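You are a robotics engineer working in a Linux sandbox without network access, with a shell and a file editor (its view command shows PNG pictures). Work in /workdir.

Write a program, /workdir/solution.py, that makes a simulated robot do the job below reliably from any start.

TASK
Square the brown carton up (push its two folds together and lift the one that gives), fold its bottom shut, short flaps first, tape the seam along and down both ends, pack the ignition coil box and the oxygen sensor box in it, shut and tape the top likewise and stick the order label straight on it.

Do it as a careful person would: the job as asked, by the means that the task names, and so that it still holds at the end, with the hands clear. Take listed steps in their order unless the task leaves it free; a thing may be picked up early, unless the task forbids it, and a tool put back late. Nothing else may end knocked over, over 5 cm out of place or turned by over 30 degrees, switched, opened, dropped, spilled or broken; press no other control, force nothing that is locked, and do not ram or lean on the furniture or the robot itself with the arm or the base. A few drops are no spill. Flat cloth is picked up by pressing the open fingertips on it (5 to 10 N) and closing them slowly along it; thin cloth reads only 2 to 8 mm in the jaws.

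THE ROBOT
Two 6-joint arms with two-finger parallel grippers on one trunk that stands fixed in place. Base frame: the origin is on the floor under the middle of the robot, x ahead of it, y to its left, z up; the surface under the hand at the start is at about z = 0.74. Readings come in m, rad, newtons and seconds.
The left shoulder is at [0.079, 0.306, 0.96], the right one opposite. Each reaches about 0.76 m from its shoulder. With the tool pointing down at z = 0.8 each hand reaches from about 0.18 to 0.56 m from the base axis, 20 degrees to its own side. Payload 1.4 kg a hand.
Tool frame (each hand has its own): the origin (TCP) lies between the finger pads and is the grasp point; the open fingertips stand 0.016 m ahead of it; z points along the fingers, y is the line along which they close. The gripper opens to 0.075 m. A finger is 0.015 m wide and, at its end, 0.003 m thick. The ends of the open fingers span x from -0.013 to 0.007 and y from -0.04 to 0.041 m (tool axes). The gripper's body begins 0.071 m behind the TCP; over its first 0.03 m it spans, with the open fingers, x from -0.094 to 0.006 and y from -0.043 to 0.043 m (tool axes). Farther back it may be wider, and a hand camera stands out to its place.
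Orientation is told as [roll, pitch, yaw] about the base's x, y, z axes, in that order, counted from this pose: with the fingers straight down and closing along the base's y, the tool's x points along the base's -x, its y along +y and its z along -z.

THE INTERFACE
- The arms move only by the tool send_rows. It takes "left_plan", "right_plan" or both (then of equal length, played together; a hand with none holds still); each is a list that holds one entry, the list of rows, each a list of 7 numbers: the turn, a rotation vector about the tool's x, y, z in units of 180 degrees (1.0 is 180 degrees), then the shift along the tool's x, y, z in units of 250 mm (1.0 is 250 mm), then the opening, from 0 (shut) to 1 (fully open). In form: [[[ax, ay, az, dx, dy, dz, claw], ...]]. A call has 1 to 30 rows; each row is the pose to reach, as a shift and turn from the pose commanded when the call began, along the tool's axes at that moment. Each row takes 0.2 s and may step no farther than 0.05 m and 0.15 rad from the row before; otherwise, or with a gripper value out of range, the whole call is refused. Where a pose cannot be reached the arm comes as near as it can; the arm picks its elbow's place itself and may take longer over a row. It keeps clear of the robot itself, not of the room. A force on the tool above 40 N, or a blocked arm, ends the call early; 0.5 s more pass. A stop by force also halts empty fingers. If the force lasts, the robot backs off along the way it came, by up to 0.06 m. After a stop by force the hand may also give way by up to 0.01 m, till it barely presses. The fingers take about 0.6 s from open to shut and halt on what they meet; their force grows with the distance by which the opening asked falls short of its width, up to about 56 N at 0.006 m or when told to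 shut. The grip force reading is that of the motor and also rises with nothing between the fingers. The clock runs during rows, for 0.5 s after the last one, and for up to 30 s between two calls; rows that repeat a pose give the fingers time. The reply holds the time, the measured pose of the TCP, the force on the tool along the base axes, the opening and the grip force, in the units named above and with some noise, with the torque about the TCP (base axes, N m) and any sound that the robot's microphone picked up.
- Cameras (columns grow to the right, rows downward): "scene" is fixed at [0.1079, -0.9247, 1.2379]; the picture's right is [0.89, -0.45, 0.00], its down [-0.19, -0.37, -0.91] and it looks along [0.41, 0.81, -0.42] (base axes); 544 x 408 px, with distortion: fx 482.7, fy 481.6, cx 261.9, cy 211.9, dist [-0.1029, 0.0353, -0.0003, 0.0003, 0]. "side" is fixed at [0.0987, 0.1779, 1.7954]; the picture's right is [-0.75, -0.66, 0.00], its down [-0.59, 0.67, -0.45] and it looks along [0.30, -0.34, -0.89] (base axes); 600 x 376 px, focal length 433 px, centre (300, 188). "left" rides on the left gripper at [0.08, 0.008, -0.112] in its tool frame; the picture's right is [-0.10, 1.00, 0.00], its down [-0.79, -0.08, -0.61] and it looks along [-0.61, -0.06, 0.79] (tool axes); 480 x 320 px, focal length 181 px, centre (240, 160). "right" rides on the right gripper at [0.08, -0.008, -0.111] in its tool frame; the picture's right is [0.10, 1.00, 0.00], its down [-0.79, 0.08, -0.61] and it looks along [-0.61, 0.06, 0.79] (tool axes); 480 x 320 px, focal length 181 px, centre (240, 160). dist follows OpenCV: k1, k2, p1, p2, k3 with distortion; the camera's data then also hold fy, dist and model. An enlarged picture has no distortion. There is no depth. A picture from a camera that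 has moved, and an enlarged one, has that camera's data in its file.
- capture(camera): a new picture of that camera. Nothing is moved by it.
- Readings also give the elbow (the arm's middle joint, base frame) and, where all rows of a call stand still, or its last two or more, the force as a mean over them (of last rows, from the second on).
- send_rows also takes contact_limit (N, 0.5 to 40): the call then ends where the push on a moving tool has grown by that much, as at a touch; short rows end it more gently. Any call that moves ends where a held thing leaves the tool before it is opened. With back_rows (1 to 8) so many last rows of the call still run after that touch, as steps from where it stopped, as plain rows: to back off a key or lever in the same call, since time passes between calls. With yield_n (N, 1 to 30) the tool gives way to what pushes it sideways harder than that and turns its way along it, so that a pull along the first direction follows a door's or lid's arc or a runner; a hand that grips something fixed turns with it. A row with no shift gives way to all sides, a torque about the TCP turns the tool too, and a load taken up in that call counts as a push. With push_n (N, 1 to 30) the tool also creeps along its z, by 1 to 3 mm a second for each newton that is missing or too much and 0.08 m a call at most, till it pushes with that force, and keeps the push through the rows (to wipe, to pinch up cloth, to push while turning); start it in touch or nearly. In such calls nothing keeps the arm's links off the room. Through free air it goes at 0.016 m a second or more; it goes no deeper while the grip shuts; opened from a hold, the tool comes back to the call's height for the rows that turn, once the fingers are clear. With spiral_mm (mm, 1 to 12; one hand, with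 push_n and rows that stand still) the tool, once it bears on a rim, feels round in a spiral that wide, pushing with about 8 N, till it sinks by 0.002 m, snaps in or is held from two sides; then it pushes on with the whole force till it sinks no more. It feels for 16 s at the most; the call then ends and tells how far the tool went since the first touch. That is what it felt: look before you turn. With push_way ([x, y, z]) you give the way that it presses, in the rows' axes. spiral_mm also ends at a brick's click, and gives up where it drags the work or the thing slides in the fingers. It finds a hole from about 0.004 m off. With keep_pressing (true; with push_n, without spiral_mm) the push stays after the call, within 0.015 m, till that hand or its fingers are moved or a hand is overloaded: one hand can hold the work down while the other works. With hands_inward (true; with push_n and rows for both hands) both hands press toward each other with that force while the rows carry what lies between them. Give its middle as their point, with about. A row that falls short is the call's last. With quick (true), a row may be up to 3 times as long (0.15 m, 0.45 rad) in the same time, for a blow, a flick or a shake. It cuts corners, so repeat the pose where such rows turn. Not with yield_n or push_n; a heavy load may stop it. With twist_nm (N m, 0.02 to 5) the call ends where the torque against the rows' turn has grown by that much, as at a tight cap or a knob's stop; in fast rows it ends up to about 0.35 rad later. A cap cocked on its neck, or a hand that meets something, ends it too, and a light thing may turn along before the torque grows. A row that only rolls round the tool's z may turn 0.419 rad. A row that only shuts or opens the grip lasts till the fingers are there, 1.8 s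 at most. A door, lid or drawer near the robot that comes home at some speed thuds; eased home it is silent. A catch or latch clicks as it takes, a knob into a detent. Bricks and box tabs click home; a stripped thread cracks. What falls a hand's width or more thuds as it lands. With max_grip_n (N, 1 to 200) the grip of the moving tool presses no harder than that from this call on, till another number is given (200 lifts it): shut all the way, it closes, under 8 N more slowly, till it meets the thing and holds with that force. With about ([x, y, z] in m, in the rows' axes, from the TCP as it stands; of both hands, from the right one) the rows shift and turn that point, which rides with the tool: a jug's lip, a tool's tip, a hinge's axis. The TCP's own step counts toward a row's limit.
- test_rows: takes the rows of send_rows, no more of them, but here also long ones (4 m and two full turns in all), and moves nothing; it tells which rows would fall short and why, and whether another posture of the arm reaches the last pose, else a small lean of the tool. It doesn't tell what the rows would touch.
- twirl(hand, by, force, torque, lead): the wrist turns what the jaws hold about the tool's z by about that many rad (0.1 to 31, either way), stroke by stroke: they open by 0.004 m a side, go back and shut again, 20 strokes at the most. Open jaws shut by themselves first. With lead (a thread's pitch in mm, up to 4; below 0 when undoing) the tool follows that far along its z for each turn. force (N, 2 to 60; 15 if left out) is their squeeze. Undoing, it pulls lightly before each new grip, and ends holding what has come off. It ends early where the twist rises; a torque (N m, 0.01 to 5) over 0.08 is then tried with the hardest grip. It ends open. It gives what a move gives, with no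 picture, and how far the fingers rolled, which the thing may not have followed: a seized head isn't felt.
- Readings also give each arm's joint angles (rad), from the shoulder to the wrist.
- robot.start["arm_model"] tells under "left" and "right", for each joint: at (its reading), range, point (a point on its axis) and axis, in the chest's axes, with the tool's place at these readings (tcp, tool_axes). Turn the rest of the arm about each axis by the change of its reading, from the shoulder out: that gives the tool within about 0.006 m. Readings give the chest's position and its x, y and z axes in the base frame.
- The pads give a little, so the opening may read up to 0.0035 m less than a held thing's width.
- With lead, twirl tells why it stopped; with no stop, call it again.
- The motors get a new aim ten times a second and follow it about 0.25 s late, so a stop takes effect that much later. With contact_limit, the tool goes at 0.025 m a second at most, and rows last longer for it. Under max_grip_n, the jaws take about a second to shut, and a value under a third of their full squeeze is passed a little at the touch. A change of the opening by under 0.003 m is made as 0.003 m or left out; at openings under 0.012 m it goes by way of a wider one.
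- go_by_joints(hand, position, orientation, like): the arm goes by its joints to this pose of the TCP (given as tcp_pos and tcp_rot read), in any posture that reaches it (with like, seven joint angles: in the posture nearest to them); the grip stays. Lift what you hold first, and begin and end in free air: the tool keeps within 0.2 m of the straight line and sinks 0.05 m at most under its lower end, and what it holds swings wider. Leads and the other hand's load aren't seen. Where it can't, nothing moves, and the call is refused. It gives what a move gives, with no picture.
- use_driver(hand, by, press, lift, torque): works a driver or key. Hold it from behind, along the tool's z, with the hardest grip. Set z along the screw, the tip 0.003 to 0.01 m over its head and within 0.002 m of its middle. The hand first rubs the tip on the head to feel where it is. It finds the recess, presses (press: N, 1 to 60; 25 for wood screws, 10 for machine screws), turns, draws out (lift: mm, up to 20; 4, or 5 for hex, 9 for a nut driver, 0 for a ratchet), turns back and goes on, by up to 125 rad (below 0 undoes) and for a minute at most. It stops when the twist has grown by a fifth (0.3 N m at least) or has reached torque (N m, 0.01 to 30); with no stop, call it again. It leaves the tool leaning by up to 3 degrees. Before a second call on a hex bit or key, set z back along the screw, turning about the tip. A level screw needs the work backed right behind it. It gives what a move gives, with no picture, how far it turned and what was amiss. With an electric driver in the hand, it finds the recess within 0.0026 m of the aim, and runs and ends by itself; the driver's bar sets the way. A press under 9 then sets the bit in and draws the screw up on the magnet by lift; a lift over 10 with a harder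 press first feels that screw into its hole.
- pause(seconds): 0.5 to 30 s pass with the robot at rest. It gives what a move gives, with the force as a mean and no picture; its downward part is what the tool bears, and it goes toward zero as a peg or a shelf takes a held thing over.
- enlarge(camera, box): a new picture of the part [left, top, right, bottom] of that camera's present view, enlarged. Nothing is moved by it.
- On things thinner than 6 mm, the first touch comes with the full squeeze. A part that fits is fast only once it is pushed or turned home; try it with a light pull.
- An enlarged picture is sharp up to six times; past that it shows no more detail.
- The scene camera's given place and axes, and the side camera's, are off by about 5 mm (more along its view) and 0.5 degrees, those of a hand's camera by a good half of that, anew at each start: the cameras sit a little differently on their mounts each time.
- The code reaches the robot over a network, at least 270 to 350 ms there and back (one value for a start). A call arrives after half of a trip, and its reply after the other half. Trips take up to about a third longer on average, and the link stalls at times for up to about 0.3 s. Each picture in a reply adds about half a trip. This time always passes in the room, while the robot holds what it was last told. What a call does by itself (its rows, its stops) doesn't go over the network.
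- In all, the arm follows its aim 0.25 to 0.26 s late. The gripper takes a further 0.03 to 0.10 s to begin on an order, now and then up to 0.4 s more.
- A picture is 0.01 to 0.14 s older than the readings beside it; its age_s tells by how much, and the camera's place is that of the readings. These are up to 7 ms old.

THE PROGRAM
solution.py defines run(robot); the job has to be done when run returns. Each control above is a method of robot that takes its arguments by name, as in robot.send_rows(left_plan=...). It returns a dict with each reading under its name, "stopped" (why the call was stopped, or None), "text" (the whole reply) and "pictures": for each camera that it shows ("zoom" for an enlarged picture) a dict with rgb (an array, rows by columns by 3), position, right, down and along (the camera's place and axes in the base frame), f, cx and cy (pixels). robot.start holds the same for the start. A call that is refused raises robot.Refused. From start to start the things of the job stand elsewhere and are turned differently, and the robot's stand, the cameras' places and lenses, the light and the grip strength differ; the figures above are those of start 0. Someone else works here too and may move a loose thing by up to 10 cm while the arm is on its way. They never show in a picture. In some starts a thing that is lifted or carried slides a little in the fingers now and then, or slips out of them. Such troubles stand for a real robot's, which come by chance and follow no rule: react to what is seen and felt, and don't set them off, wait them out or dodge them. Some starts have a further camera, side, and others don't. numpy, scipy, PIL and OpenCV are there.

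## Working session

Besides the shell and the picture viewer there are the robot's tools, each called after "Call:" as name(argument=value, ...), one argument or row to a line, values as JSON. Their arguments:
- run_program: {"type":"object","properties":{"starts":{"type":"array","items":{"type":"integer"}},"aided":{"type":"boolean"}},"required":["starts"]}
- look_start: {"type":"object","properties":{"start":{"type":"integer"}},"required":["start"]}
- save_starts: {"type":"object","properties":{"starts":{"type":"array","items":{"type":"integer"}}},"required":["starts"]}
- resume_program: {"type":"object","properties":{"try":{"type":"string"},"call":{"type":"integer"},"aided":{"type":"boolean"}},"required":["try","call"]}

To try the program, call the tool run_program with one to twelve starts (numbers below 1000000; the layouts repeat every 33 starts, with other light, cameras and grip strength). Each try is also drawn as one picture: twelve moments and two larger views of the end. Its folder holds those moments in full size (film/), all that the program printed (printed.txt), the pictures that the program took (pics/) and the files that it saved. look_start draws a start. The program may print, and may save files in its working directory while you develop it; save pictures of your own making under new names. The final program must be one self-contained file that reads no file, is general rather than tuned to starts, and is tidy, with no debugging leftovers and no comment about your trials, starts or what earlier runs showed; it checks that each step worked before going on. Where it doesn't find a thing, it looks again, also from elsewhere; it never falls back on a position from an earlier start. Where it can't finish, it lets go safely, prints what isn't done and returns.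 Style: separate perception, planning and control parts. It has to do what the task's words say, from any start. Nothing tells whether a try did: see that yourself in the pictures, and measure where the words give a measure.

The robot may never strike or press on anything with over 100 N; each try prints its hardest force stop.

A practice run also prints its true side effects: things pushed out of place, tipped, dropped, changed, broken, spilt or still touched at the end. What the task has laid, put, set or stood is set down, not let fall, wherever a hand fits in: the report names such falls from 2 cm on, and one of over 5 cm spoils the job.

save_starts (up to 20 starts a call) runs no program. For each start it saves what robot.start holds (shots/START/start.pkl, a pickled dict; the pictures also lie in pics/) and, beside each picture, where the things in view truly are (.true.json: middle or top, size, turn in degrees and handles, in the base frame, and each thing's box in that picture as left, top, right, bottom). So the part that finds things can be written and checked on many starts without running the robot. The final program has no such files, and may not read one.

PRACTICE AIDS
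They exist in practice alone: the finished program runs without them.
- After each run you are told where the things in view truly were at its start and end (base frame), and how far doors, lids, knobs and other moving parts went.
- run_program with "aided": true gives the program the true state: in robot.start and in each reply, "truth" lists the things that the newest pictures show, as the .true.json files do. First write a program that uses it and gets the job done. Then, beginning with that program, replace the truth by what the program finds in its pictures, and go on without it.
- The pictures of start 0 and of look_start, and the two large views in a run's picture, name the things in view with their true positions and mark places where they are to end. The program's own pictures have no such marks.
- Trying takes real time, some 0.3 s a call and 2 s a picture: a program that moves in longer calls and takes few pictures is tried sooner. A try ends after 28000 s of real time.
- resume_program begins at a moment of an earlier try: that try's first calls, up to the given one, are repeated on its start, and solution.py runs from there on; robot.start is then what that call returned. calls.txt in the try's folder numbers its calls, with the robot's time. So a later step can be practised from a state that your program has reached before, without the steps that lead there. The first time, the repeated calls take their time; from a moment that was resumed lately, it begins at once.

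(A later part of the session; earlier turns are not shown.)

```bash
cd /workdir && cat src/a_geom.py src/b_things.py
```

```text
import contextlib
import itertools
import math

import numpy as np
import cv2
from scipy.spatial.transform import Rotation
from scipy.linalg import block_diag
from scipy.spatial.distance import cdist

DOWN = np.diag([-1.0, 1.0, -1.0])
X, Y, Z = np.eye(3)
rad = math.radians


def vec(*a):
    return np.array(a, float)


def unit(v):
    v = np.asarray(v, float)
    return v / np.linalg.norm(v)


def rot(axis, angle):
    return Rotation.from_rotvec(unit(axis) * angle).as_matrix()


def rotvec(R):
    return Rotation.from_matrix(R).as_rotvec()


def from_rotvec(v):
    return Rotation.from_rotvec(v).as_matrix()


def wrap(a, period=2 * math.pi):
    return (a + period / 2) % period - period / 2


def pose(R, p):
    T = np.eye(4)
    T[:3, :3] = R
    T[:3, 3] = p
    return T


def inv(T):
    return pose(T[:3, :3].T, -T[:3, :3].T @ T[:3, 3])


def apply(T, P):
    return np.asarray(P, float) @ T[:3, :3].T + T[:3, 3]


def shifted(T, d):
    return pose(T[:3, :3], T[:3, 3] + np.asarray(d, float))


def nudged(T, twist):
    return pose(from_rotvec(twist[3:]) @ T[:3, :3], T[:3, 3] + twist[:3])


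def blend(A, B, s):
    R = A[:3, :3] @ from_rotvec(s * rotvec(A[:3, :3].T @ B[:3, :3]))
    return pose(R, A[:3, 3] * (1 - s) + B[:3, 3] * s)


def gap(A, B):
    return (np.linalg.norm(A[:3, 3] - B[:3, 3]),
            np.linalg.norm(rotvec(A[:3, :3].T @ B[:3, :3])))


def near(A, B, shift, degrees):
    return np.all(np.less(gap(A, B), (shift, rad(degrees))))


def tool_axes(z, x_hint):
    """Tool orientation with the fingers along z and the camera's side towards x_hint."""
    z = unit(z)
    x = unit(np.asarray(x_hint, float) - z * np.dot(x_hint, z))
    return np.column_stack([x, np.cross(z, x), z])


def from_rpy(rpy):
    return Rotation.from_euler('xyz', rpy).as_matrix() @ DOWN


def to_rpy(R):
    return Rotation.from_matrix(R @ DOWN.T).as_euler('xyz')


class Kinematics:
    """Closed-form kinematics of one arm; its measures come from the robot's own arm model."""
    USED = [0, 1, 3, 4, 5, 6]

    def __init__(self, model, chest):
        at = np.array(model['at'])[self.USED]
        point = np.array(model['point'])[self.USED] + chest
        self.range = np.array(model['range'])[self.USED]
        self.mirror = float(np.sign(model['axis'][0][2]))
        self.base = vec(point[0][0], point[0][1], point[1][2])
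        self.offset = np.linalg.norm((point[1] - point[0])[:2])
        self.upper = np.linalg.norm(point[2] - point[1])
        self.fore = np.linalg.norm(point[3] - point[2])
        plane = rot(Z, self.mirror * at[0])
        fore = plane.T @ (point[3] - point[2])
        self.fore_angle = math.atan2(fore[0], fore[2]) - at[1] - at[2]
        self.range[2, 0] = 0.2 - self.fore_angle
        pitch = at[1] + at[2] + at[3]
        link = plane @ vec(math.sin(pitch), 0, math.cos(pitch))
        self.link = float(np.dot(point[4] - point[3], link))
        centre = point[3] + link * self.link
        self.tool = np.array(model['tool_axes']) @ (np.array(model['tcp']) + chest - centre)

    def chain(self, q):
        """Shoulder, elbow, wrist and wrist centre, the tool's axes and the TCP, for one posture or many."""
        q = np.asarray(q)
        yaw, pitch = self.mirror * q[..., 0], q[..., 1:4].sum(-1)
        out = np.stack([np.cos(yaw), np.sin(yaw), 0 * yaw], -1)
        points = [self.base + out * self.offset]
        for length, a in ((self.upper, q[..., 1]), (self.fore, q[..., 1] + q[..., 2] + self.fore_angle), (self.link, pitch)):
            points.append(points[-1] + length * (out * np.sin(a)[..., None] + Z * np.cos(a)[..., None]))
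        wrist = Rotation.from_euler('ZYX', np.stack([yaw, pitch - math.pi, self.mirror * (math.pi / 2 - q[..., 4])], -1))
        R = wrist.as_matrix() @ DOWN @ Rotation.from_rotvec(self.mirror * q[..., 5:6] * Z).as_matrix()
        return points, R, points[-1] + R @ self.tool

    def fk(self, q):
        return pose(*self.chain(q)[1:])

    def ik(self, T):
        """Joint angles for a tool pose, and their least distance from a limit (below 0: out of reach)."""
        R = T[:3, :3]
        w = T[:3, 3] - R @ self.tool - self.base
        yaw = math.atan2(w[1], w[0])
        c, s = math.cos(yaw), math.sin(yaw)
        M = np.array([[c, s, 0], [-s, c, 0], [0, 0, 1]]) @ R
        zx, zy, zz = M[:, 2]
        bend = math.asin(max(-1, min(1, zy)))
        pitch = math.atan2(zx, zz) % (2 * math.pi)
        x0 = vec(math.cos(pitch), 0, -math.sin(pitch))
        roll = math.atan2(-np.dot(x0, M[:, 1]), np.dot(x0, M[:, 0]))
        r = math.hypot(w[0], w[1]) - self.offset - self.link * math.sin(pitch)
        h = w[2] - self.link * math.cos(pitch)
        d = math.hypot(r, h)
        cosine = (d * d - self.upper ** 2 - self.fore ** 2) / (2 * self.upper * self.fore)
        elbow = math.acos(max(-1, min(1, cosine)))
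        shoulder = math.atan2(r, h) - math.atan2(self.fore * math.sin(elbow), self.upper + self.fore * math.cos(elbow))
        q = vec(self.mirror * yaw, shoulder, elbow - self.fore_angle, 0, math.pi / 2 - self.mirror * bend, self.mirror * roll)
        q[3] = wrap(pitch - q[1] - q[2])
        return q, self.margins(q).min() - max(0, cosine - 1)

    def margins(self, q):
        """The joints' distances from their limits; for the stretched elbow, the reach that is left in decimetres."""
        low = q - self.range[:, 0]
        low[2] = 10 * (self.upper + self.fore) * (math.cos(0.1) - math.cos(max(q[2] + self.fore_angle, 0) / 2))
        return np.minimum(low, self.range[:, 1] - q)

    def jacobian(self, q, at=None):
        """Rows: the shift of a point on the tool (else the TCP) and the tool's turn, for a small turn of each joint."""
        points, R, tcp = self.chain(q)
        plane = rot(Z, self.mirror * q[0])
        bend_axis = -self.mirror * plane @ rot(Y, q[1] + q[2] + q[3] - math.pi) @ X
        axes = np.array([self.mirror * Z, plane[:, 1], plane[:, 1], plane[:, 1], bend_axis, self.mirror * R[:, 2]])
        return np.hstack([np.cross(axes, (tcp if at is None else at) - [self.base, *points, points[3]]), axes]).T

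    def weight(self, q):
        """The torque of the arm's own weight at each joint."""
        (shoulder, elbow, wrist, centre), R, tcp = self.chain(q)
        middles = np.array([(shoulder + elbow) / 2, (elbow + wrist) / 2, (wrist + centre) / 2, centre, tcp + R @ (-0.035, 0, -0.09)])
        forces = np.outer((1.4, 1.0, 0.45, 0.4, 0.7), -9.81 * Z)
        return np.tril(np.hstack([forces, np.cross(middles - tcp, forces)]) @ self.jacobian(q), 1).sum(0)


TABLE = 0.74


def flat_pose(x, y, yaw, z=TABLE):
    return pose(rot(Z, yaw), (x, y, z))


def yaw_of(T):
    return math.atan2(T[1, 0], T[0, 0])


class Prism:
    """A convex part of one colour: an outline in x and y, between two heights."""

    def __init__(self, outline, low, high, colour):
        ring, n = np.array(outline, float), len(outline)
        self.colour = colour
        self.corners = np.vstack([np.c_[ring, np.full(n, z)] for z in (low, high)])
        side = np.roll(ring, -1, 0) - ring
        normals = np.c_[side[:, 1], -side[:, 0], np.zeros(n)] / np.linalg.norm(side, axis=1)[:, None]
        self.normals = np.vstack([normals, -Z, Z])
        self.offsets = np.r_[(normals[:, :2] * ring).sum(1), -low, high]
        self.edges = [e for i in range(n) for e in ((i, (i + 1) % n, i, n), (n + i, n + (i + 1) % n, i, n + 1), (i, n + i, (i - 1) % n, i))]

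    def hit(self, origin, rays):
        """The distance at which each ray enters the part, and the normal there."""
        slope = rays @ self.normals.T
        with np.errstate(divide='ignore', invalid='ignore'):
            t = (self.offsets - self.normals @ origin) / slope
        near = np.where(slope < 0, t, -np.inf)
        enter, leave = near.max(1), np.where(slope >= 0, t, np.inf).min(1)
        return np.where((enter < leave) & (enter > 0), enter, np.inf), self.normals[near.argmax(1)]


def slab(x, y, z, colour):
    return Prism([(x[0], y[0]), (x[1], y[0]), (x[1], y[1]), (x[0], y[1])], *z, colour)


def disc(centre, radius, z, colour):
    a = np.arange(20) * math.pi / 10
    return Prism(np.c_[np.cos(a), np.sin(a)] * radius * 1.008 + centre[:2], *z, colour)


def both(a):
    return -a, a


class Block:
    """A box that the arms have to keep clear of, and that hides what is behind it."""

    def __init__(self, T, low, high):
        low, high = vec(*low), vec(*high)
        self.T, self.half = pose(T[:3, :3], apply(T, (low + high) / 2)), (high - low) / 2

    def distance(self, P):
        d = np.abs((P - self.T[:3, 3]) @ self.T[:3, :3]) - self.half
        return np.linalg.norm(np.maximum(d, 0), axis=-1) + np.minimum(d.max(-1), 0)

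    def depth(self, eye, rays):
        return slab(*map(both, self.half), 'grey').hit(apply(inv(self.T), eye), rays @ self.T[:3, :3])[0]


TRUNK = [Block(np.eye(4), (-0.3, -0.43, 0.79), (0.17, 0.43, 0.856)), Block(np.eye(4), (-0.09, -0.04, 0), (-0.01, 0.04, 1.6))]


class Thing:
    """Parts at a place on the table; the state begins with x, y and yaw."""
    yaws, play, home = range(-75, 76, 15), (), None

    def __init__(self, name, parts, state=(0, 0, 0)):
        self.name, self.parts, self.state = name, parts, vec(*state)

    def poses(self, state):
        return [flat_pose(*state)] * len(self.parts)

    def spread(self, shift, turn):
        return [shift, shift, turn]

    def shapes(self):
        return [self.state]

    @property
    def frame(self):
        return flat_pose(*self.state[:3])

    def put(self, T):
        self.state = np.r_[T[:2, 3], yaw_of(T), self.state[3:]]

    def note_home(self):
        self.home = self.state if self.home is None else self.home

    def corners(self):
        return [apply(T, part.corners) for T, part in zip(self.poses(self.state), self.parts)]

    def part_blocks(self):
        return [Block(T, part.corners.min(0), part.corners.max(0)) for T, part in zip(self.poses(self.state), self.parts)]

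    def blocks(self):
        P = apply(inv(self.frame), np.vstack(self.corners()))
        return [Block(self.frame, P.min(0) * (1, 1, 0), P.max(0))]


class Item(Thing):
    LEAN = 10
    yaws = range(-90, 90, 15)

    def __init__(self, name, size, colour, weight):
        super().__init__(name, [slab(both(size[0] / 2), both(size[1] / 2), (0, size[2]), colour)])
        self.size, self.width, self.weight, self.squeeze = size, size[1], weight, 25
        self.middle, self.handle = vec(0, 0, size[2] / 2), vec(0, 0, size[2] - 0.009)
        self.ends = [vec(x, 0, size[2]) for x in both(size[0] / 2 - 0.008)]
        self.balls = np.array([(x, 0, size[2] / 2, 0.62 * size[1]) for x in np.linspace(*both(size[0] / 2 - 0.018), 5)])


class Gun(Thing):
    """The tape gun, lying on its side with the nose along x."""
    ROLL, ROLLER = vec(0.035, 0.0075, 0.029), vec(0.141, -0.051, 0.029)
    width, weight, squeeze = 0.022, 4.7, 200
    middle, handle, ends = vec(0.02, 0, 0.029), vec(-0.055, -0.0192, 0.029), [vec(-0.135, -0.0192, 0.044)]
    balls = np.array([(*ROLL, 0.06), (0.1, -0.02, 0.029, 0.04), (0.138, -0.045, 0.029, 0.033)]
                     + [(x, -0.0192, 0.029, 0.023) for x in (-0.06, -0.1, -0.14)])

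    def __init__(self):
        super().__init__('tape gun', [disc(self.ROLL, 0.038, (0.003, 0.055), 'red'), disc(self.ROLL, 0.055, (0.005, 0.053), 'brown'),
                                      slab((-0.156, -0.02), (-0.0302, -0.0082), (0.012, 0.046), 'red')])


class Feeder(Thing):
    """The label, whose near end juts out, and the feeder on which it lies."""
    HEIGHT, blocks = 0.075, Thing.part_blocks

    def __init__(self):
        super().__init__('order label', [label_part(self.HEIGHT), slab((-0.018, 0.092), both(0.06), (0, self.HEIGHT - 0.001), 'grey')])


def label_part(height):
    return slab(both(0.05), both(0.032), (height, height + 0.0004), 'white')


class Label(Thing):
    """The label on the carton; rise is the slope toward its near end while the jaws still hold that."""
    rise = 0

    def __init__(self):
        super().__init__('order label', [label_part(0)])

    def poses(self, state):
        return [flat_pose(*state, TABLE + HEIGHT + BOARD + 0.04 * self.rise) @ pose(rot(Y, self.rise), 0)]

    @property
    def frame(self):
        return flat_pose(*self.state, TABLE + HEIGHT + BOARD)


class Held(Thing):
    """A hand's load; the state is its shift and turn about the TCP."""
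    SLIP = vec(0.002, 0, 0.002, 0, rad(4), 0)

    def __init__(self, hand):
        super().__init__(hand.load.name, hand.load.parts, [0] * 6)
        self.hand, self.tool = hand, hand.pose
        slip = np.kron(np.eye(2), self.tool[:3, :3]) * self.SLIP
        self.slip = slip @ slip.T

    def poses(self, state):
        return [nudged(self.tool, state) @ inv(self.hand.grasp)] * len(self.parts)

    @property
    def grasp(self):
        return inv(self.poses(self.state)[0]) @ self.hand.pose


class Leaflet(Thing):
    """A sheet that leans back from the middle of its lower edge."""
    LEAN = pose(rot(Y, rad(30)), 0)
    yaws = range(-30, 31, 10)

    def __init__(self):
        super().__init__('leaflet', [slab((0, 0.001), both(0.21), (0, 0.305), 'white')])

    def poses(self, state):
        return [flat_pose(*state) @ self.LEAN]

    def blocks(self):
        return [Block(self.frame @ self.LEAN, (0, -0.21, 0), (0.1, 0.21, 0.305))]


LENGTH, WIDTH, HEIGHT, FLAP, BOARD = 0.21, 0.15, 0.101, 0.075, 0.0035
FRONT, RIGHT, BACK, LEFT = range(4)


def panels(opening, first, second):
    """Poses of the four walls and of the flaps at both ends, about the middle of the tube, whose axis is z.

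    The long walls run along y. In a wall's frame y points outward; in a flap's frame z runs from its crease.
    """
    across = vec(math.sin(opening), -math.cos(opening), 0) * WIDTH / 2
    folds = [-across + Y * LENGTH / 2, -across - Y * LENGTH / 2, across - Y * LENGTH / 2, across + Y * LENGTH / 2]
    walls, flaps = [], [[], []]
    for i in range(4):
        along = unit(folds[i] - folds[(i + 1) % 4])
        out = np.cross(Z, along)
        walls.append(pose(np.column_stack([along, out, Z]), (folds[i] + folds[(i + 1) % 4]) / 2 + out * BOARD / 2))
        for end, sign, angles in ((0, 1, first), (1, -1, second)):
            c, s = math.cos(angles[i]), math.sin(angles[i])
            hinge = np.array([[sign, 0, 0], [0, c, -s], [0, sign * s, sign * c]])
            flaps[end].append(walls[i] @ pose(hinge, Z * sign * (HEIGHT / 2 - BOARD * (i % 2))))
    return walls + flaps[0] + flaps[1]


class Carton(Thing):
    """State: x, y, yaw, the tube's opening angle, and the angles of the front, right, back and left flap at work."""
    LYING, BOTTOM_UP, ON_SIDE, UPRIGHT = range(4)
    LOOSE = 0.2
    yaws = range(-75, 91, 15)

    def __init__(self):
        spans = [LENGTH / 2, WIDTH / 2] * 2
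        walls = [slab(both(w), both(BOARD / 2), both(HEIGHT / 2 - BOARD * (i % 2)), 'brown') for i, w in enumerate(spans)]
        flaps = [slab(both(w - 0.003), both(BOARD / 2), (0, FLAP), 'brown') for w in spans]
        super().__init__('carton', walls + flaps * 2, (0, 0, 0, rad(2), 0, 0, 0, 0))
        self.stance, self.former, self.taped = self.LYING, None, False

    def expect(self, stance, place):
        self.former = self.stance, self.taped, self.state
        self.put(place)
        self.stance, self.taped, self.state[4:] = stance, False, 0

    def body(self, state):
        """The frame of the tube; the flaps at work are at its +z end."""
        if self.stance in (self.LYING, self.ON_SIDE):
            middle = vec(0, -WIDTH / 2 * (math.cos(state[3]) - 1), BOARD + WIDTH / 2 * math.sin(state[3]))
            return flat_pose(*state[:3]) @ pose(np.column_stack([Z, Y, -X]), middle)
        return flat_pose(*state[:3], TABLE + HEIGHT / 2 + (FLAP if self.stance == self.BOTTOM_UP else BOARD / 2))

    def poses(self, state):
        body = self.body(state)
        return [body @ T for T in panels(state[3], state[4:], [math.pi / 2 * (self.stance >= self.ON_SIDE)] * 4)]

    def spread(self, shift, turn, opening=0.0, flaps=(0, 0, 0, 0)):
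        return [shift, shift, turn, opening, *flaps]

    @property
    def play(self):
        """How far the opening and the flaps may have changed unseen."""
        return 0.1, [self.LOOSE * (self.stance in (self.BOTTOM_UP, self.UPRIGHT) and not self.taped)] * 4

    def shapes(self):
        openings = [a for a in (2, 25, 45, 65, 85) if self.stance == self.LYING and abs(a - self.opening) > 8]
        return [self.state] + [np.r_[self.state[:3], rad(a), self.state[4:]] for a in openings]

    @property
    def opening(self):
        return math.degrees(self.state[3])

    @property
    def flaps(self):
        return np.degrees(self.state[4:])

    @property
    def top(self):
        return self.body(self.state) @ pose(np.eye(3), Z * HEIGHT / 2)

    def crease(self, side):
        """The frame at the middle of a flap's crease, with x pointing into the tube."""
        return self.poses(self.state)[side] @ pose(rot(Z, -math.pi / 2), Z * (HEIGHT / 2 - BOARD * (side % 2)))
```

```bash
cd /workdir && cat src/d_plan.py src/e_control.py
```

```text
FINGER_BALLS = 14


def hand_balls(width):
    """Balls (x, y, z, radius) in the tool frame that cover the gripper and its camera."""
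    finger = [(0.002, 0.001, 0.011, 0.006), (-0.006, 0.003, -0.004, 0.011), (-0.01, 0.007, -0.025, 0.016),
              (-0.03, 0.006, -0.025, 0.012), (-0.01, 0.012, -0.052, 0.02), (-0.048, 0.01, -0.048, 0.015),
              (-0.083, 0.01, -0.06, 0.015)]
    balls = [(x, s * (y + width / 2), z, r) for x, y, z, r in finger for s in (1, -1)]
    balls += [(x, y, -0.076, 0.016) for x in (-0.008, -0.044, -0.08) for y in (-0.03, 0, 0.03)]
    balls += [(-0.044, 0, -0.11, 0.033), (-0.044, 0, -0.166, 0.04), (0.01, 0, -0.123, 0.012), (0.045, 0, -0.123, 0.012),
              (0.085, 0, -0.123, 0.024)]
    return np.array(balls)


def arm_balls(kin, Q, balls):
    """Centres (postures x balls x 3) and radii of the balls that cover an arm and what it carries."""
    (shoulder, elbow, wrist, centre), R, tcp = kin.chain(Q)
    across = np.cross(Z, (shoulder - kin.base) / kin.offset)
    motor = np.cross(across, (wrist - centre) / kin.link)
    links = [elbow + (wrist - elbow) * s for s in (0, 0.25, 0.5, 0.75, 1)] + [(shoulder + elbow) / 2, centre + motor * 0.035, centre + motor * 0.072]
    centres = np.concatenate([np.stack(links, 1), np.einsum('nij,mj->nmi', R, balls[:, :3]) + tcp[:, None]], 1)
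    return centres, np.r_[0.055, 0.04, 0.04, 0.04, 0.045, 0.045, 0.035, 0.036, balls[:, 3]]


def clearance(kin, Q, balls, blocks, other=None, floor=TABLE):
    """For each posture, the least gap to the table, the trunk, the upper arm, the blocks and the other arm's balls."""
    P, r = arm_balls(kin, np.atleast_2d(Q), balls)
    gaps = [P[..., 2] - floor] + [b.distance(P) for b in TRUNK + list(blocks)]
    for s in (0.25, 0.5, 0.75, 1):
        upper = P[:, :1] * (1 - s) + kin.base * s
        gaps.append(np.linalg.norm(P - upper, axis=2) - 0.045 + (np.arange(len(r)) < 6))
    if other is not None:
        gaps.append((cdist(P.reshape(-1, 3), other[0][0]) - other[1]).min(1).reshape(P.shape[:2]))
    return (np.min(gaps, 0) - r).min(1)


def arms_gap(*sweeps):
    """The least gap between two arms, each given as a hand and the aims that it passes."""
    (P, r), (Q, s) = (arm_balls(hand.kin, [hand.kin.ik(aim.T)[0] for aim in aims], hand.balls()) for hand, aims in sweeps)
    return min((cdist(p, q) - r[:, None] - s).min() for p in P for q in Q)


def route(kin, q0, q1, room, margin=0.035):
    """A short, smooth way between two postures that keeps the margin where it can; room(Q) gives the gaps."""
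    s = (0.5 + 0.5 * np.sin(np.linspace(-1.2, 1.2, 31)) / math.sin(1.2))[:, None]
    line = q0 + (q1 - q0) * s
    ends = room(line[[0, -1]])
    want = np.minimum(margin, np.minimum(ends[0] + 0.15 * s, ends[1] + 0.15 * (1 - s)))[:, 0]
    if np.all(room(line) >= want - 0.003):
        return line
    low, high = np.minimum(kin.range[:, 0] + 0.06, line.min(0)), np.maximum(kin.range[:, 1] - 0.06, line.max(0))
    low[2] = min(0.75, line[:, 2].min())
    bumps = np.sin(math.pi * s * (1, 2, 3)) / (1, 2, 3)
    rng, best = np.random.default_rng(0), np.zeros((3, 6))
    for spread in (0.4, 0.3, 0.2, 0.15, 0.1, 0.07, 0.05):
        bends = best + rng.normal(size=(70, 3, 6)) * spread * rng.uniform(0, 1.5, (70, 1, 1))
        bends[0] = best
        Q = np.clip(line + bumps @ bends, low, high)
        short = np.maximum(0, want - room(Q.reshape(-1, 6)).reshape(len(Q), -1))
        cost = np.linalg.norm(np.diff(Q, axis=1), axis=2).sum(1) + 20 * short.sum(1) + 150 * short.max(1)
        best, way = bends[cost.argmin()], Q[cost.argmin()]
    return way


def paced(kin, way):
    """Postures along a way, a row apart, that slow down at both ends."""
    poses = [kin.fk(q) for q in way]
    rows = np.cumsum([0] + [max(np.divide(gap(A, B), (0.042, 0.125))) + 1e-6 for A, B in zip(poses, poses[1:])])
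    steps = np.r_[0.5, np.ones(math.ceil(rows[-1] - 1)), 0.5]
    return np.column_stack([np.interp(np.cumsum(steps) / steps.sum() * rows[-1], rows, c) for c in way.T])


def moved_balls(T, balls):
    return np.c_[apply(T, balls[:, :3]), balls[:, 3]]


TIP, OPEN, NONE = vec(0.002, 0, 0.016), 0.075, np.zeros(3)


class Setback(Exception):
    """A step did not go as planned."""


class Aim:
    """A true pose of the tool, what it exerts there, its opening, and the share of its load that it bears."""

    def __init__(self, T, force=NONE, at=TIP, torque=NONE, width=None, bears=1.0):
        self.T, self.width, self.bears = T, width, bears
        self.wrench = np.r_[force, np.cross(T[:3, :3] @ at, force) + torque]

    def but(self, **changes):
        aim = Aim(self.T)
        vars(aim).update(vars(self), **changes)
        return aim

    def towards(self, goal, s):
        goal = goal.but(width=self.width) if goal.width is None else goal
        mixed = {name: getattr(self, name) * (1 - s) + getattr(goal, name) * s for name in ('wrench', 'width', 'bears')}
        return self.but(T=blend(self.T, goal.T, s), **mixed)


def touch(F, axes, point, force=NONE, at=TIP, torque=NONE, **more):
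    """The aim that puts a point of the tool at a place; the axes, the place and the forces are in the frame F."""
    return Aim(F @ pose(axes, point - axes @ at), F[:3, :3] @ force, at, F[:3, :3] @ torque, **more)


def reachable(hand, strokes, want=0.06, blocks=None, touching=FINGER_BALLS):
    """The first of these strokes that the hand can make with room to spare, else the one that comes nearest.

    With blocks given, all of the arm but the balls that may be touching has to stay clear of them.
    """
    tried = []
    for stroke in strokes:
        room = hand.margin(stroke) / want
        if blocks is not None and room > 0:
            gaps = clearance(hand.kin, [hand.kin.ik(aim.T)[0] for aim in stroke], hand_balls(0)[touching:], blocks)
            room = min(room, math.exp(gaps.min() / 0.015 - 1))
        tried.append((room, -len(tried), stroke))
        if room > 1:
            break
    return max(tried)[2]


def eased(hand, aim, at=TIP):
    """The aim, leaned away from the shoulder as far as is needed to reach it."""
    side, tried = np.cross(aim.T[:3, 3] - hand.kin.base, Z), []
    for angle in range(0, 60, 2):
        R = rot(side, rad(angle)) @ aim.T[:3, :3]
        leaned = aim.but(T=pose(R, apply(aim.T, at) - R @ at))
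        tried.append((hand.posture(leaned)[2][:4].min(), -angle, leaned))
        if tried[-1][0] > 0.065:
            break
    return max(tried)[2]


def above(hand, T, height, **more):
    return eased(hand, Aim(shifted(T, Z * height), **more))


VIEWS = (((0.2, 0.22), (0.5, 0.1), (0.2, -0.42), (0.5, -0.42)), ((0.25, 0.05), (0.55, -0.1), (0.25, -0.5), (0.6, -0.3)),
         ((0.38, 0.3), (0.6, 0.1), (0.3, -0.25), (0.55, -0.2)), ((0.3, 0.1), (0.45, 0.25), (0.36, -0.55), (0.55, -0.55)))


def viewpoint(hand, eye, target):
    """The aim with which the hand's camera looks at the target past the fingertips, from as near the eye as it can."""
    def view(place):
        axes = tool_axes(target - place, hand.kin.base - target - Z) @ rot(Y, rad(15))
        return [touch(np.eye(4), axes, place, at=vec(0.08, 0, -0.112), width=OPEN)]
    shifts = sorted(itertools.product((0, -0.04, 0.04, -0.08, 0.08), repeat=3), key=np.linalg.norm)
    return reachable(hand, (view(eye + shift) for shift in shifts), 0.1)[0]


def lookouts(hand, target):
    """An aim from which the hand's camera sees the target, and the same swung ever farther to the hand's own side."""
    eye, way = (vec(0.3, 0.22, 1.16), Z) if hand.side == 'left' else (vec(0.25, -0.48, 1.16), -Z)
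    aim, shoulder = viewpoint(hand, eye, target), hand.kin.base
    return [aim.but(T=pose(R, shoulder - R @ shoulder) @ aim.T) for R in (rot(way, turn) for turn in np.arange(0, 1.1, 0.15))]


def grasp_at(point, lean, turned=False):
    """The tool's pose in a thing's frame: jaws across it, and fingers that lean toward the camera's side."""
    return pose(rot(Z, math.pi * turned) @ rot(Y, -rad(lean)) @ tool_axes(-Z, X), point)


def can_grasp(hand, T, blocks, room=0.006):
    q, margin = hand.kin.ik(T)
    standing = [block for block in blocks if block.T[2, 3] > TABLE + 0.01]
    return (margin > 0.05 and clearance(hand.kin, q, hand_balls(OPEN), standing, floor=TABLE + 0.006 - room)[0] > room
            and hand.margin([Aim(T, 3 * Z), Aim(shifted(T, 0.015 * Z), 3 * Z)]) > 0.03)


def lies_on_table(thing, T, edge):
    return apply(inv(edge) @ T, thing.parts[0].corners)[:, 0].min() > 0.025


def free_places(thing, places, blocks, edge):
    """Those of the places (x, y, yaw) where the thing lies well on the table and clear of the blocks."""
    for place in places:
        T = flat_pose(*place)
        P = apply(T, thing.balls[:, :3])
        if lies_on_table(thing, T, edge) and all((block.distance(P) - thing.balls[:, 3]).min() > 0.02 for block in blocks):
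            yield T


LEANS = -10, 10, -25, -40, -52


def plan_carry(thing, hands, places, blocks):
    """A hand, a grasp and one of the places, such that the hand can take the thing there; else None."""
    places = list(itertools.islice(places, 400))
    for lean, hand, turned in itertools.product(LEANS, hands, (True, False)):
        grasp = grasp_at(thing.handle, lean, turned)
        if can_grasp(hand, thing.frame @ grasp, blocks):
            for place in places:
                if can_grasp(hand, place @ grasp, blocks, 0.015):
                    return hand, grasp, place


def plan_drag(thing, hands, blocks, edge):
    """A hand, a grasp and a shift that draw the thing nearer by one end, or else away from the trunk; else None."""
    def drags():
        for lean, hand, end in itertools.product(LEANS, hands, thing.ends):
            shift = thing.frame[:3, 0] * math.copysign(0.07, end[0])
            if unit(hand.kin.base - apply(thing.frame, end)) @ shift > 0.035:
                yield hand, grasp_at(vec(end[0] * 0.85, *thing.handle[1:]), lean, end[0] < 0), shift
        for tilt, lean, hand, turned in itertools.product((-18, 18, -28, 28), LEANS[:2], hands, (True, False)):
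            if thing.state[0] < 0.3:
                yield hand, nudged(grasp_at(thing.handle, lean, turned), np.r_[NONE, X * rad(tilt)]), X * 0.04
    for hand, grasp, shift in drags():
        if lies_on_table(thing, shifted(thing.frame, shift), edge) and all(can_grasp(hand, shifted(thing.frame @ grasp, d), blocks) for d in (0, shift)):
            return hand, grasp, shift


class Hand:
    """One arm: its readings, its last order, and the order that an aim calls for."""
    STIFFNESS = vec(80, 80, 80, 10, 10, 10)
    FRICTION = np.radians((0.16, 0.48, 0.4, 0.34, 0.32, 0.2))

    def __init__(self, side, start, calibration):
        self.side, self.calibration = side, calibration
        self.kin = Kinematics(start['arm_model'][side], vec(*start['chest position']))
        self.load, self.grasp, self.idle = None, None, True
        self.trim, self.lag = np.zeros(6), np.zeros(6)
        self.read(start)
        self.ordered = self.wanted = self.q
        self.aim = Aim(self.pose, width=self.width)

    def read(self, reply):
        self.q = self.kin.ik(pose(from_rpy(reply[self.side + '_tcp_rot']), reply[self.side + '_tcp_pos']))[0]
        self.width = reply[self.side + '_gripper_width']

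    @property
    def torque(self):
        """What bends the joints: the arm's weight, and whatever holds the motors back from their order."""
        return self.kin.weight(self.q) - self.STIFFNESS * (self.ordered - self.trim - self.lag - self.q)

    @property
    def pose(self):
        true = self.q + self.calibration.joint_errors(self.side, self.torque)
        return shifted(self.kin.fk(true), self.calibration.base_error(self.side))

    def point(self, at=TIP):
        return apply(self.pose, at)

    def balls(self):
        balls = hand_balls(max(self.width, self.aim.width))
        return np.vstack([balls, moved_balls(inv(self.grasp), self.load.balls)]) if self.load else balls

    def posture(self, aim):
        """The readings that go with an aim, the order that brings them about, and its distances from the limits."""
        T = shifted(aim.T, -self.calibration.base_error(self.side))
        q = self.kin.ik(T)[0]
        wrench = aim.wrench
        if self.load:
            wrench = wrench + Aim(aim.T, Z * self.load.weight * aim.bears, apply(inv(self.grasp), self.load.middle)).wrench
        effort = wrench @ self.kin.jacobian(q)
        reading = q - self.calibration.joint_errors(self.side, self.kin.weight(q) - effort)
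        order = reading + effort / self.STIFFNESS + self.trim
        return reading, order, np.minimum(self.kin.margins(order), self.kin.margins(q) + 0.1) - 10 * gap(self.kin.fk(q), T)[0]

    def margin(self, aims):
        return min(self.posture(aim)[2].min() for aim in aims)


class Rig:
    """Turns aims into rows."""

    def __init__(self, robot, calibration):
        self.robot = robot
        self.hands = self.left, self.right = [Hand(side, robot.start, calibration) for side in ('left', 'right')]

    def read(self, reply):
        for hand in self.hands:
            hand.read(reply)
        return reply

    def other(self, hand):
        return self.left if hand is self.right else self.right

    def pause(self, seconds):
        self.read(self.robot.pause(seconds=seconds))

    def relax(self, hand):
        """Orders the arm to where it is, so that its order is known."""
        T = hand.kin.fk(hand.q)
        hand.ordered = hand.wanted = hand.q
        hand.lag = np.zeros(6)
        hand.aim = Aim(hand.pose, width=hand.aim.width, bears=0)
        with contextlib.suppress(self.robot.Refused):
            self.read(self.robot.go_by_joints(hand=hand.side, position=T[:3, 3].tolist(), orientation=to_rpy(T[:3, :3]).tolist(),
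                                              like=np.insert(hand.q, 2, 0).tolist()))

    def send(self, orders, **options):
        """orders: for each hand, up to 30 rows of six joint angles and the opening."""
        plans = {}
        for hand, rows in orders.items():
            steps = [inv(hand.kin.fk(hand.ordered)) @ hand.kin.fk(row[:6]) for row in rows]
            plans[hand.side + '_plan'] = [[np.r_[rotvec(D[:3, :3]) / math.pi, D[:3, 3] / 0.25, np.clip(row[6] / OPEN, 0, 1)].tolist()
                                           for D, row in zip(steps, rows)]]
        try:
            reply = self.read(self.robot.send_rows(**plans, **options))
        except self.robot.Refused as refusal:
            reply = {'stopped': str(refusal)}
        for hand, rows in orders.items():
            hand.ordered, hand.aim.width = rows[-1, :6], rows[-1, 6]
        if reply['stopped'] or 'approached as far as' in reply['text']:
            short = not all(near(hand.kin.fk(hand.q), hand.kin.fk(hand.ordered), 0.03, 10) for hand in orders)
            for hand in orders:
                self.relax(hand)
            if reply['stopped'] or short:
                raise Setback(reply['stopped'] or 'an arm fell short of its aim')

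    def play(self, plans, **options):
        """plans: for each hand, equally many aims; rows are put in between where the steps are too long."""
        orders, sizes = {}, []
        for hand, aims in plans.items():
            rows, hand.idle = [np.r_[hand.ordered, hand.aim.width]], False
            for aim in aims:
                wanted, order, margins = hand.posture(aim)
                if margins.min() < -0.2:
                    raise Setback('a pose is out of the %s hand\'s reach' % hand.side)
                hand.lag, hand.wanted = np.clip(hand.lag + 2 * (wanted - hand.wanted), -hand.FRICTION, hand.FRICTION), wanted
                rows.append(np.r_[np.clip(order + hand.lag, *(hand.kin.range + (0.01, -0.01)).T), aim.width])
            poses = [hand.kin.fk(row[:6]) for row in rows]
            sizes.append([max(np.divide(gap(A, B), (0.047, 0.14))) for A, B in zip(poses, poses[1:])])
            orders[hand] = np.array(rows)
        ticks = np.r_[0, np.cumsum(np.floor(np.max(sizes, 0)) + 1)]
        for part in np.array_split(np.arange(ticks[-1]) + 1, math.ceil(ticks[-1] / 30)):
            self.send({hand: np.column_stack([np.interp(part, ticks, c) for c in rows.T]) for hand, rows in orders.items()}, **options)
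        for hand, aims in plans.items():
            hand.aim = aims[-1]

    def move(self, goals, step=0.008, rest=0, **options):
        """goals: for each hand, equally many aims that the hands pass together, at about step metres a row."""
        plans = {hand: [hand.aim] for hand in goals}
        for aims in zip(*goals.values()):
            count = 1
            for hand, aim in zip(goals, aims):
                last = plans[hand][-1]
                shift, turn = gap(*(hand.kin.fk(hand.posture(a)[1]) for a in (last, aim)))
                count = max(count, round(shift / step), round(turn / (0.05 + 2.5 * step)))
            for hand, aim in zip(goals, aims):
                plans[hand] += [plans[hand][-1].towards(aim, (k + 1) / count) for k in range(count)]
        self.play({hand: plan[1:] + plan[-1:] * rest for hand, plan in plans.items()}, **options)

    def grip(self, hand, width, squeeze=200):
        aim = hand.aim.towards(hand.aim, 1)
        aim.width = width
        self.play({hand: [aim] * (4 if squeeze == 200 else 8)}, max_grip_n=squeeze)

    def travel(self, hand, goal, blocks):
        """Goes round the blocks and the other arm to a goal in free air, and notes there how the arm sags."""
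        if goal.width is not None and not hand.load:
            hand.aim.width = goal.width
        goal = goal.but(width=hand.aim.width)
        other = self.other(hand)
        kin, balls, still = hand.kin, hand.balls(), arm_balls(other.kin, other.kin.ik(other.pose)[0][None], other.balls())
        way = route(kin, kin.ik(hand.aim.T)[0], kin.ik(goal.T)[0], lambda Q: clearance(kin, Q, balls, blocks, still))
        aims = [Aim(kin.fk(q), width=hand.aim.width) for q in paced(kin, way)]
        self.play({hand: aims + [goal] * 2})
        hand.trim = np.clip(hand.trim + np.clip(hand.wanted - hand.q, -0.02, 0.02), -0.04, 0.04)
```

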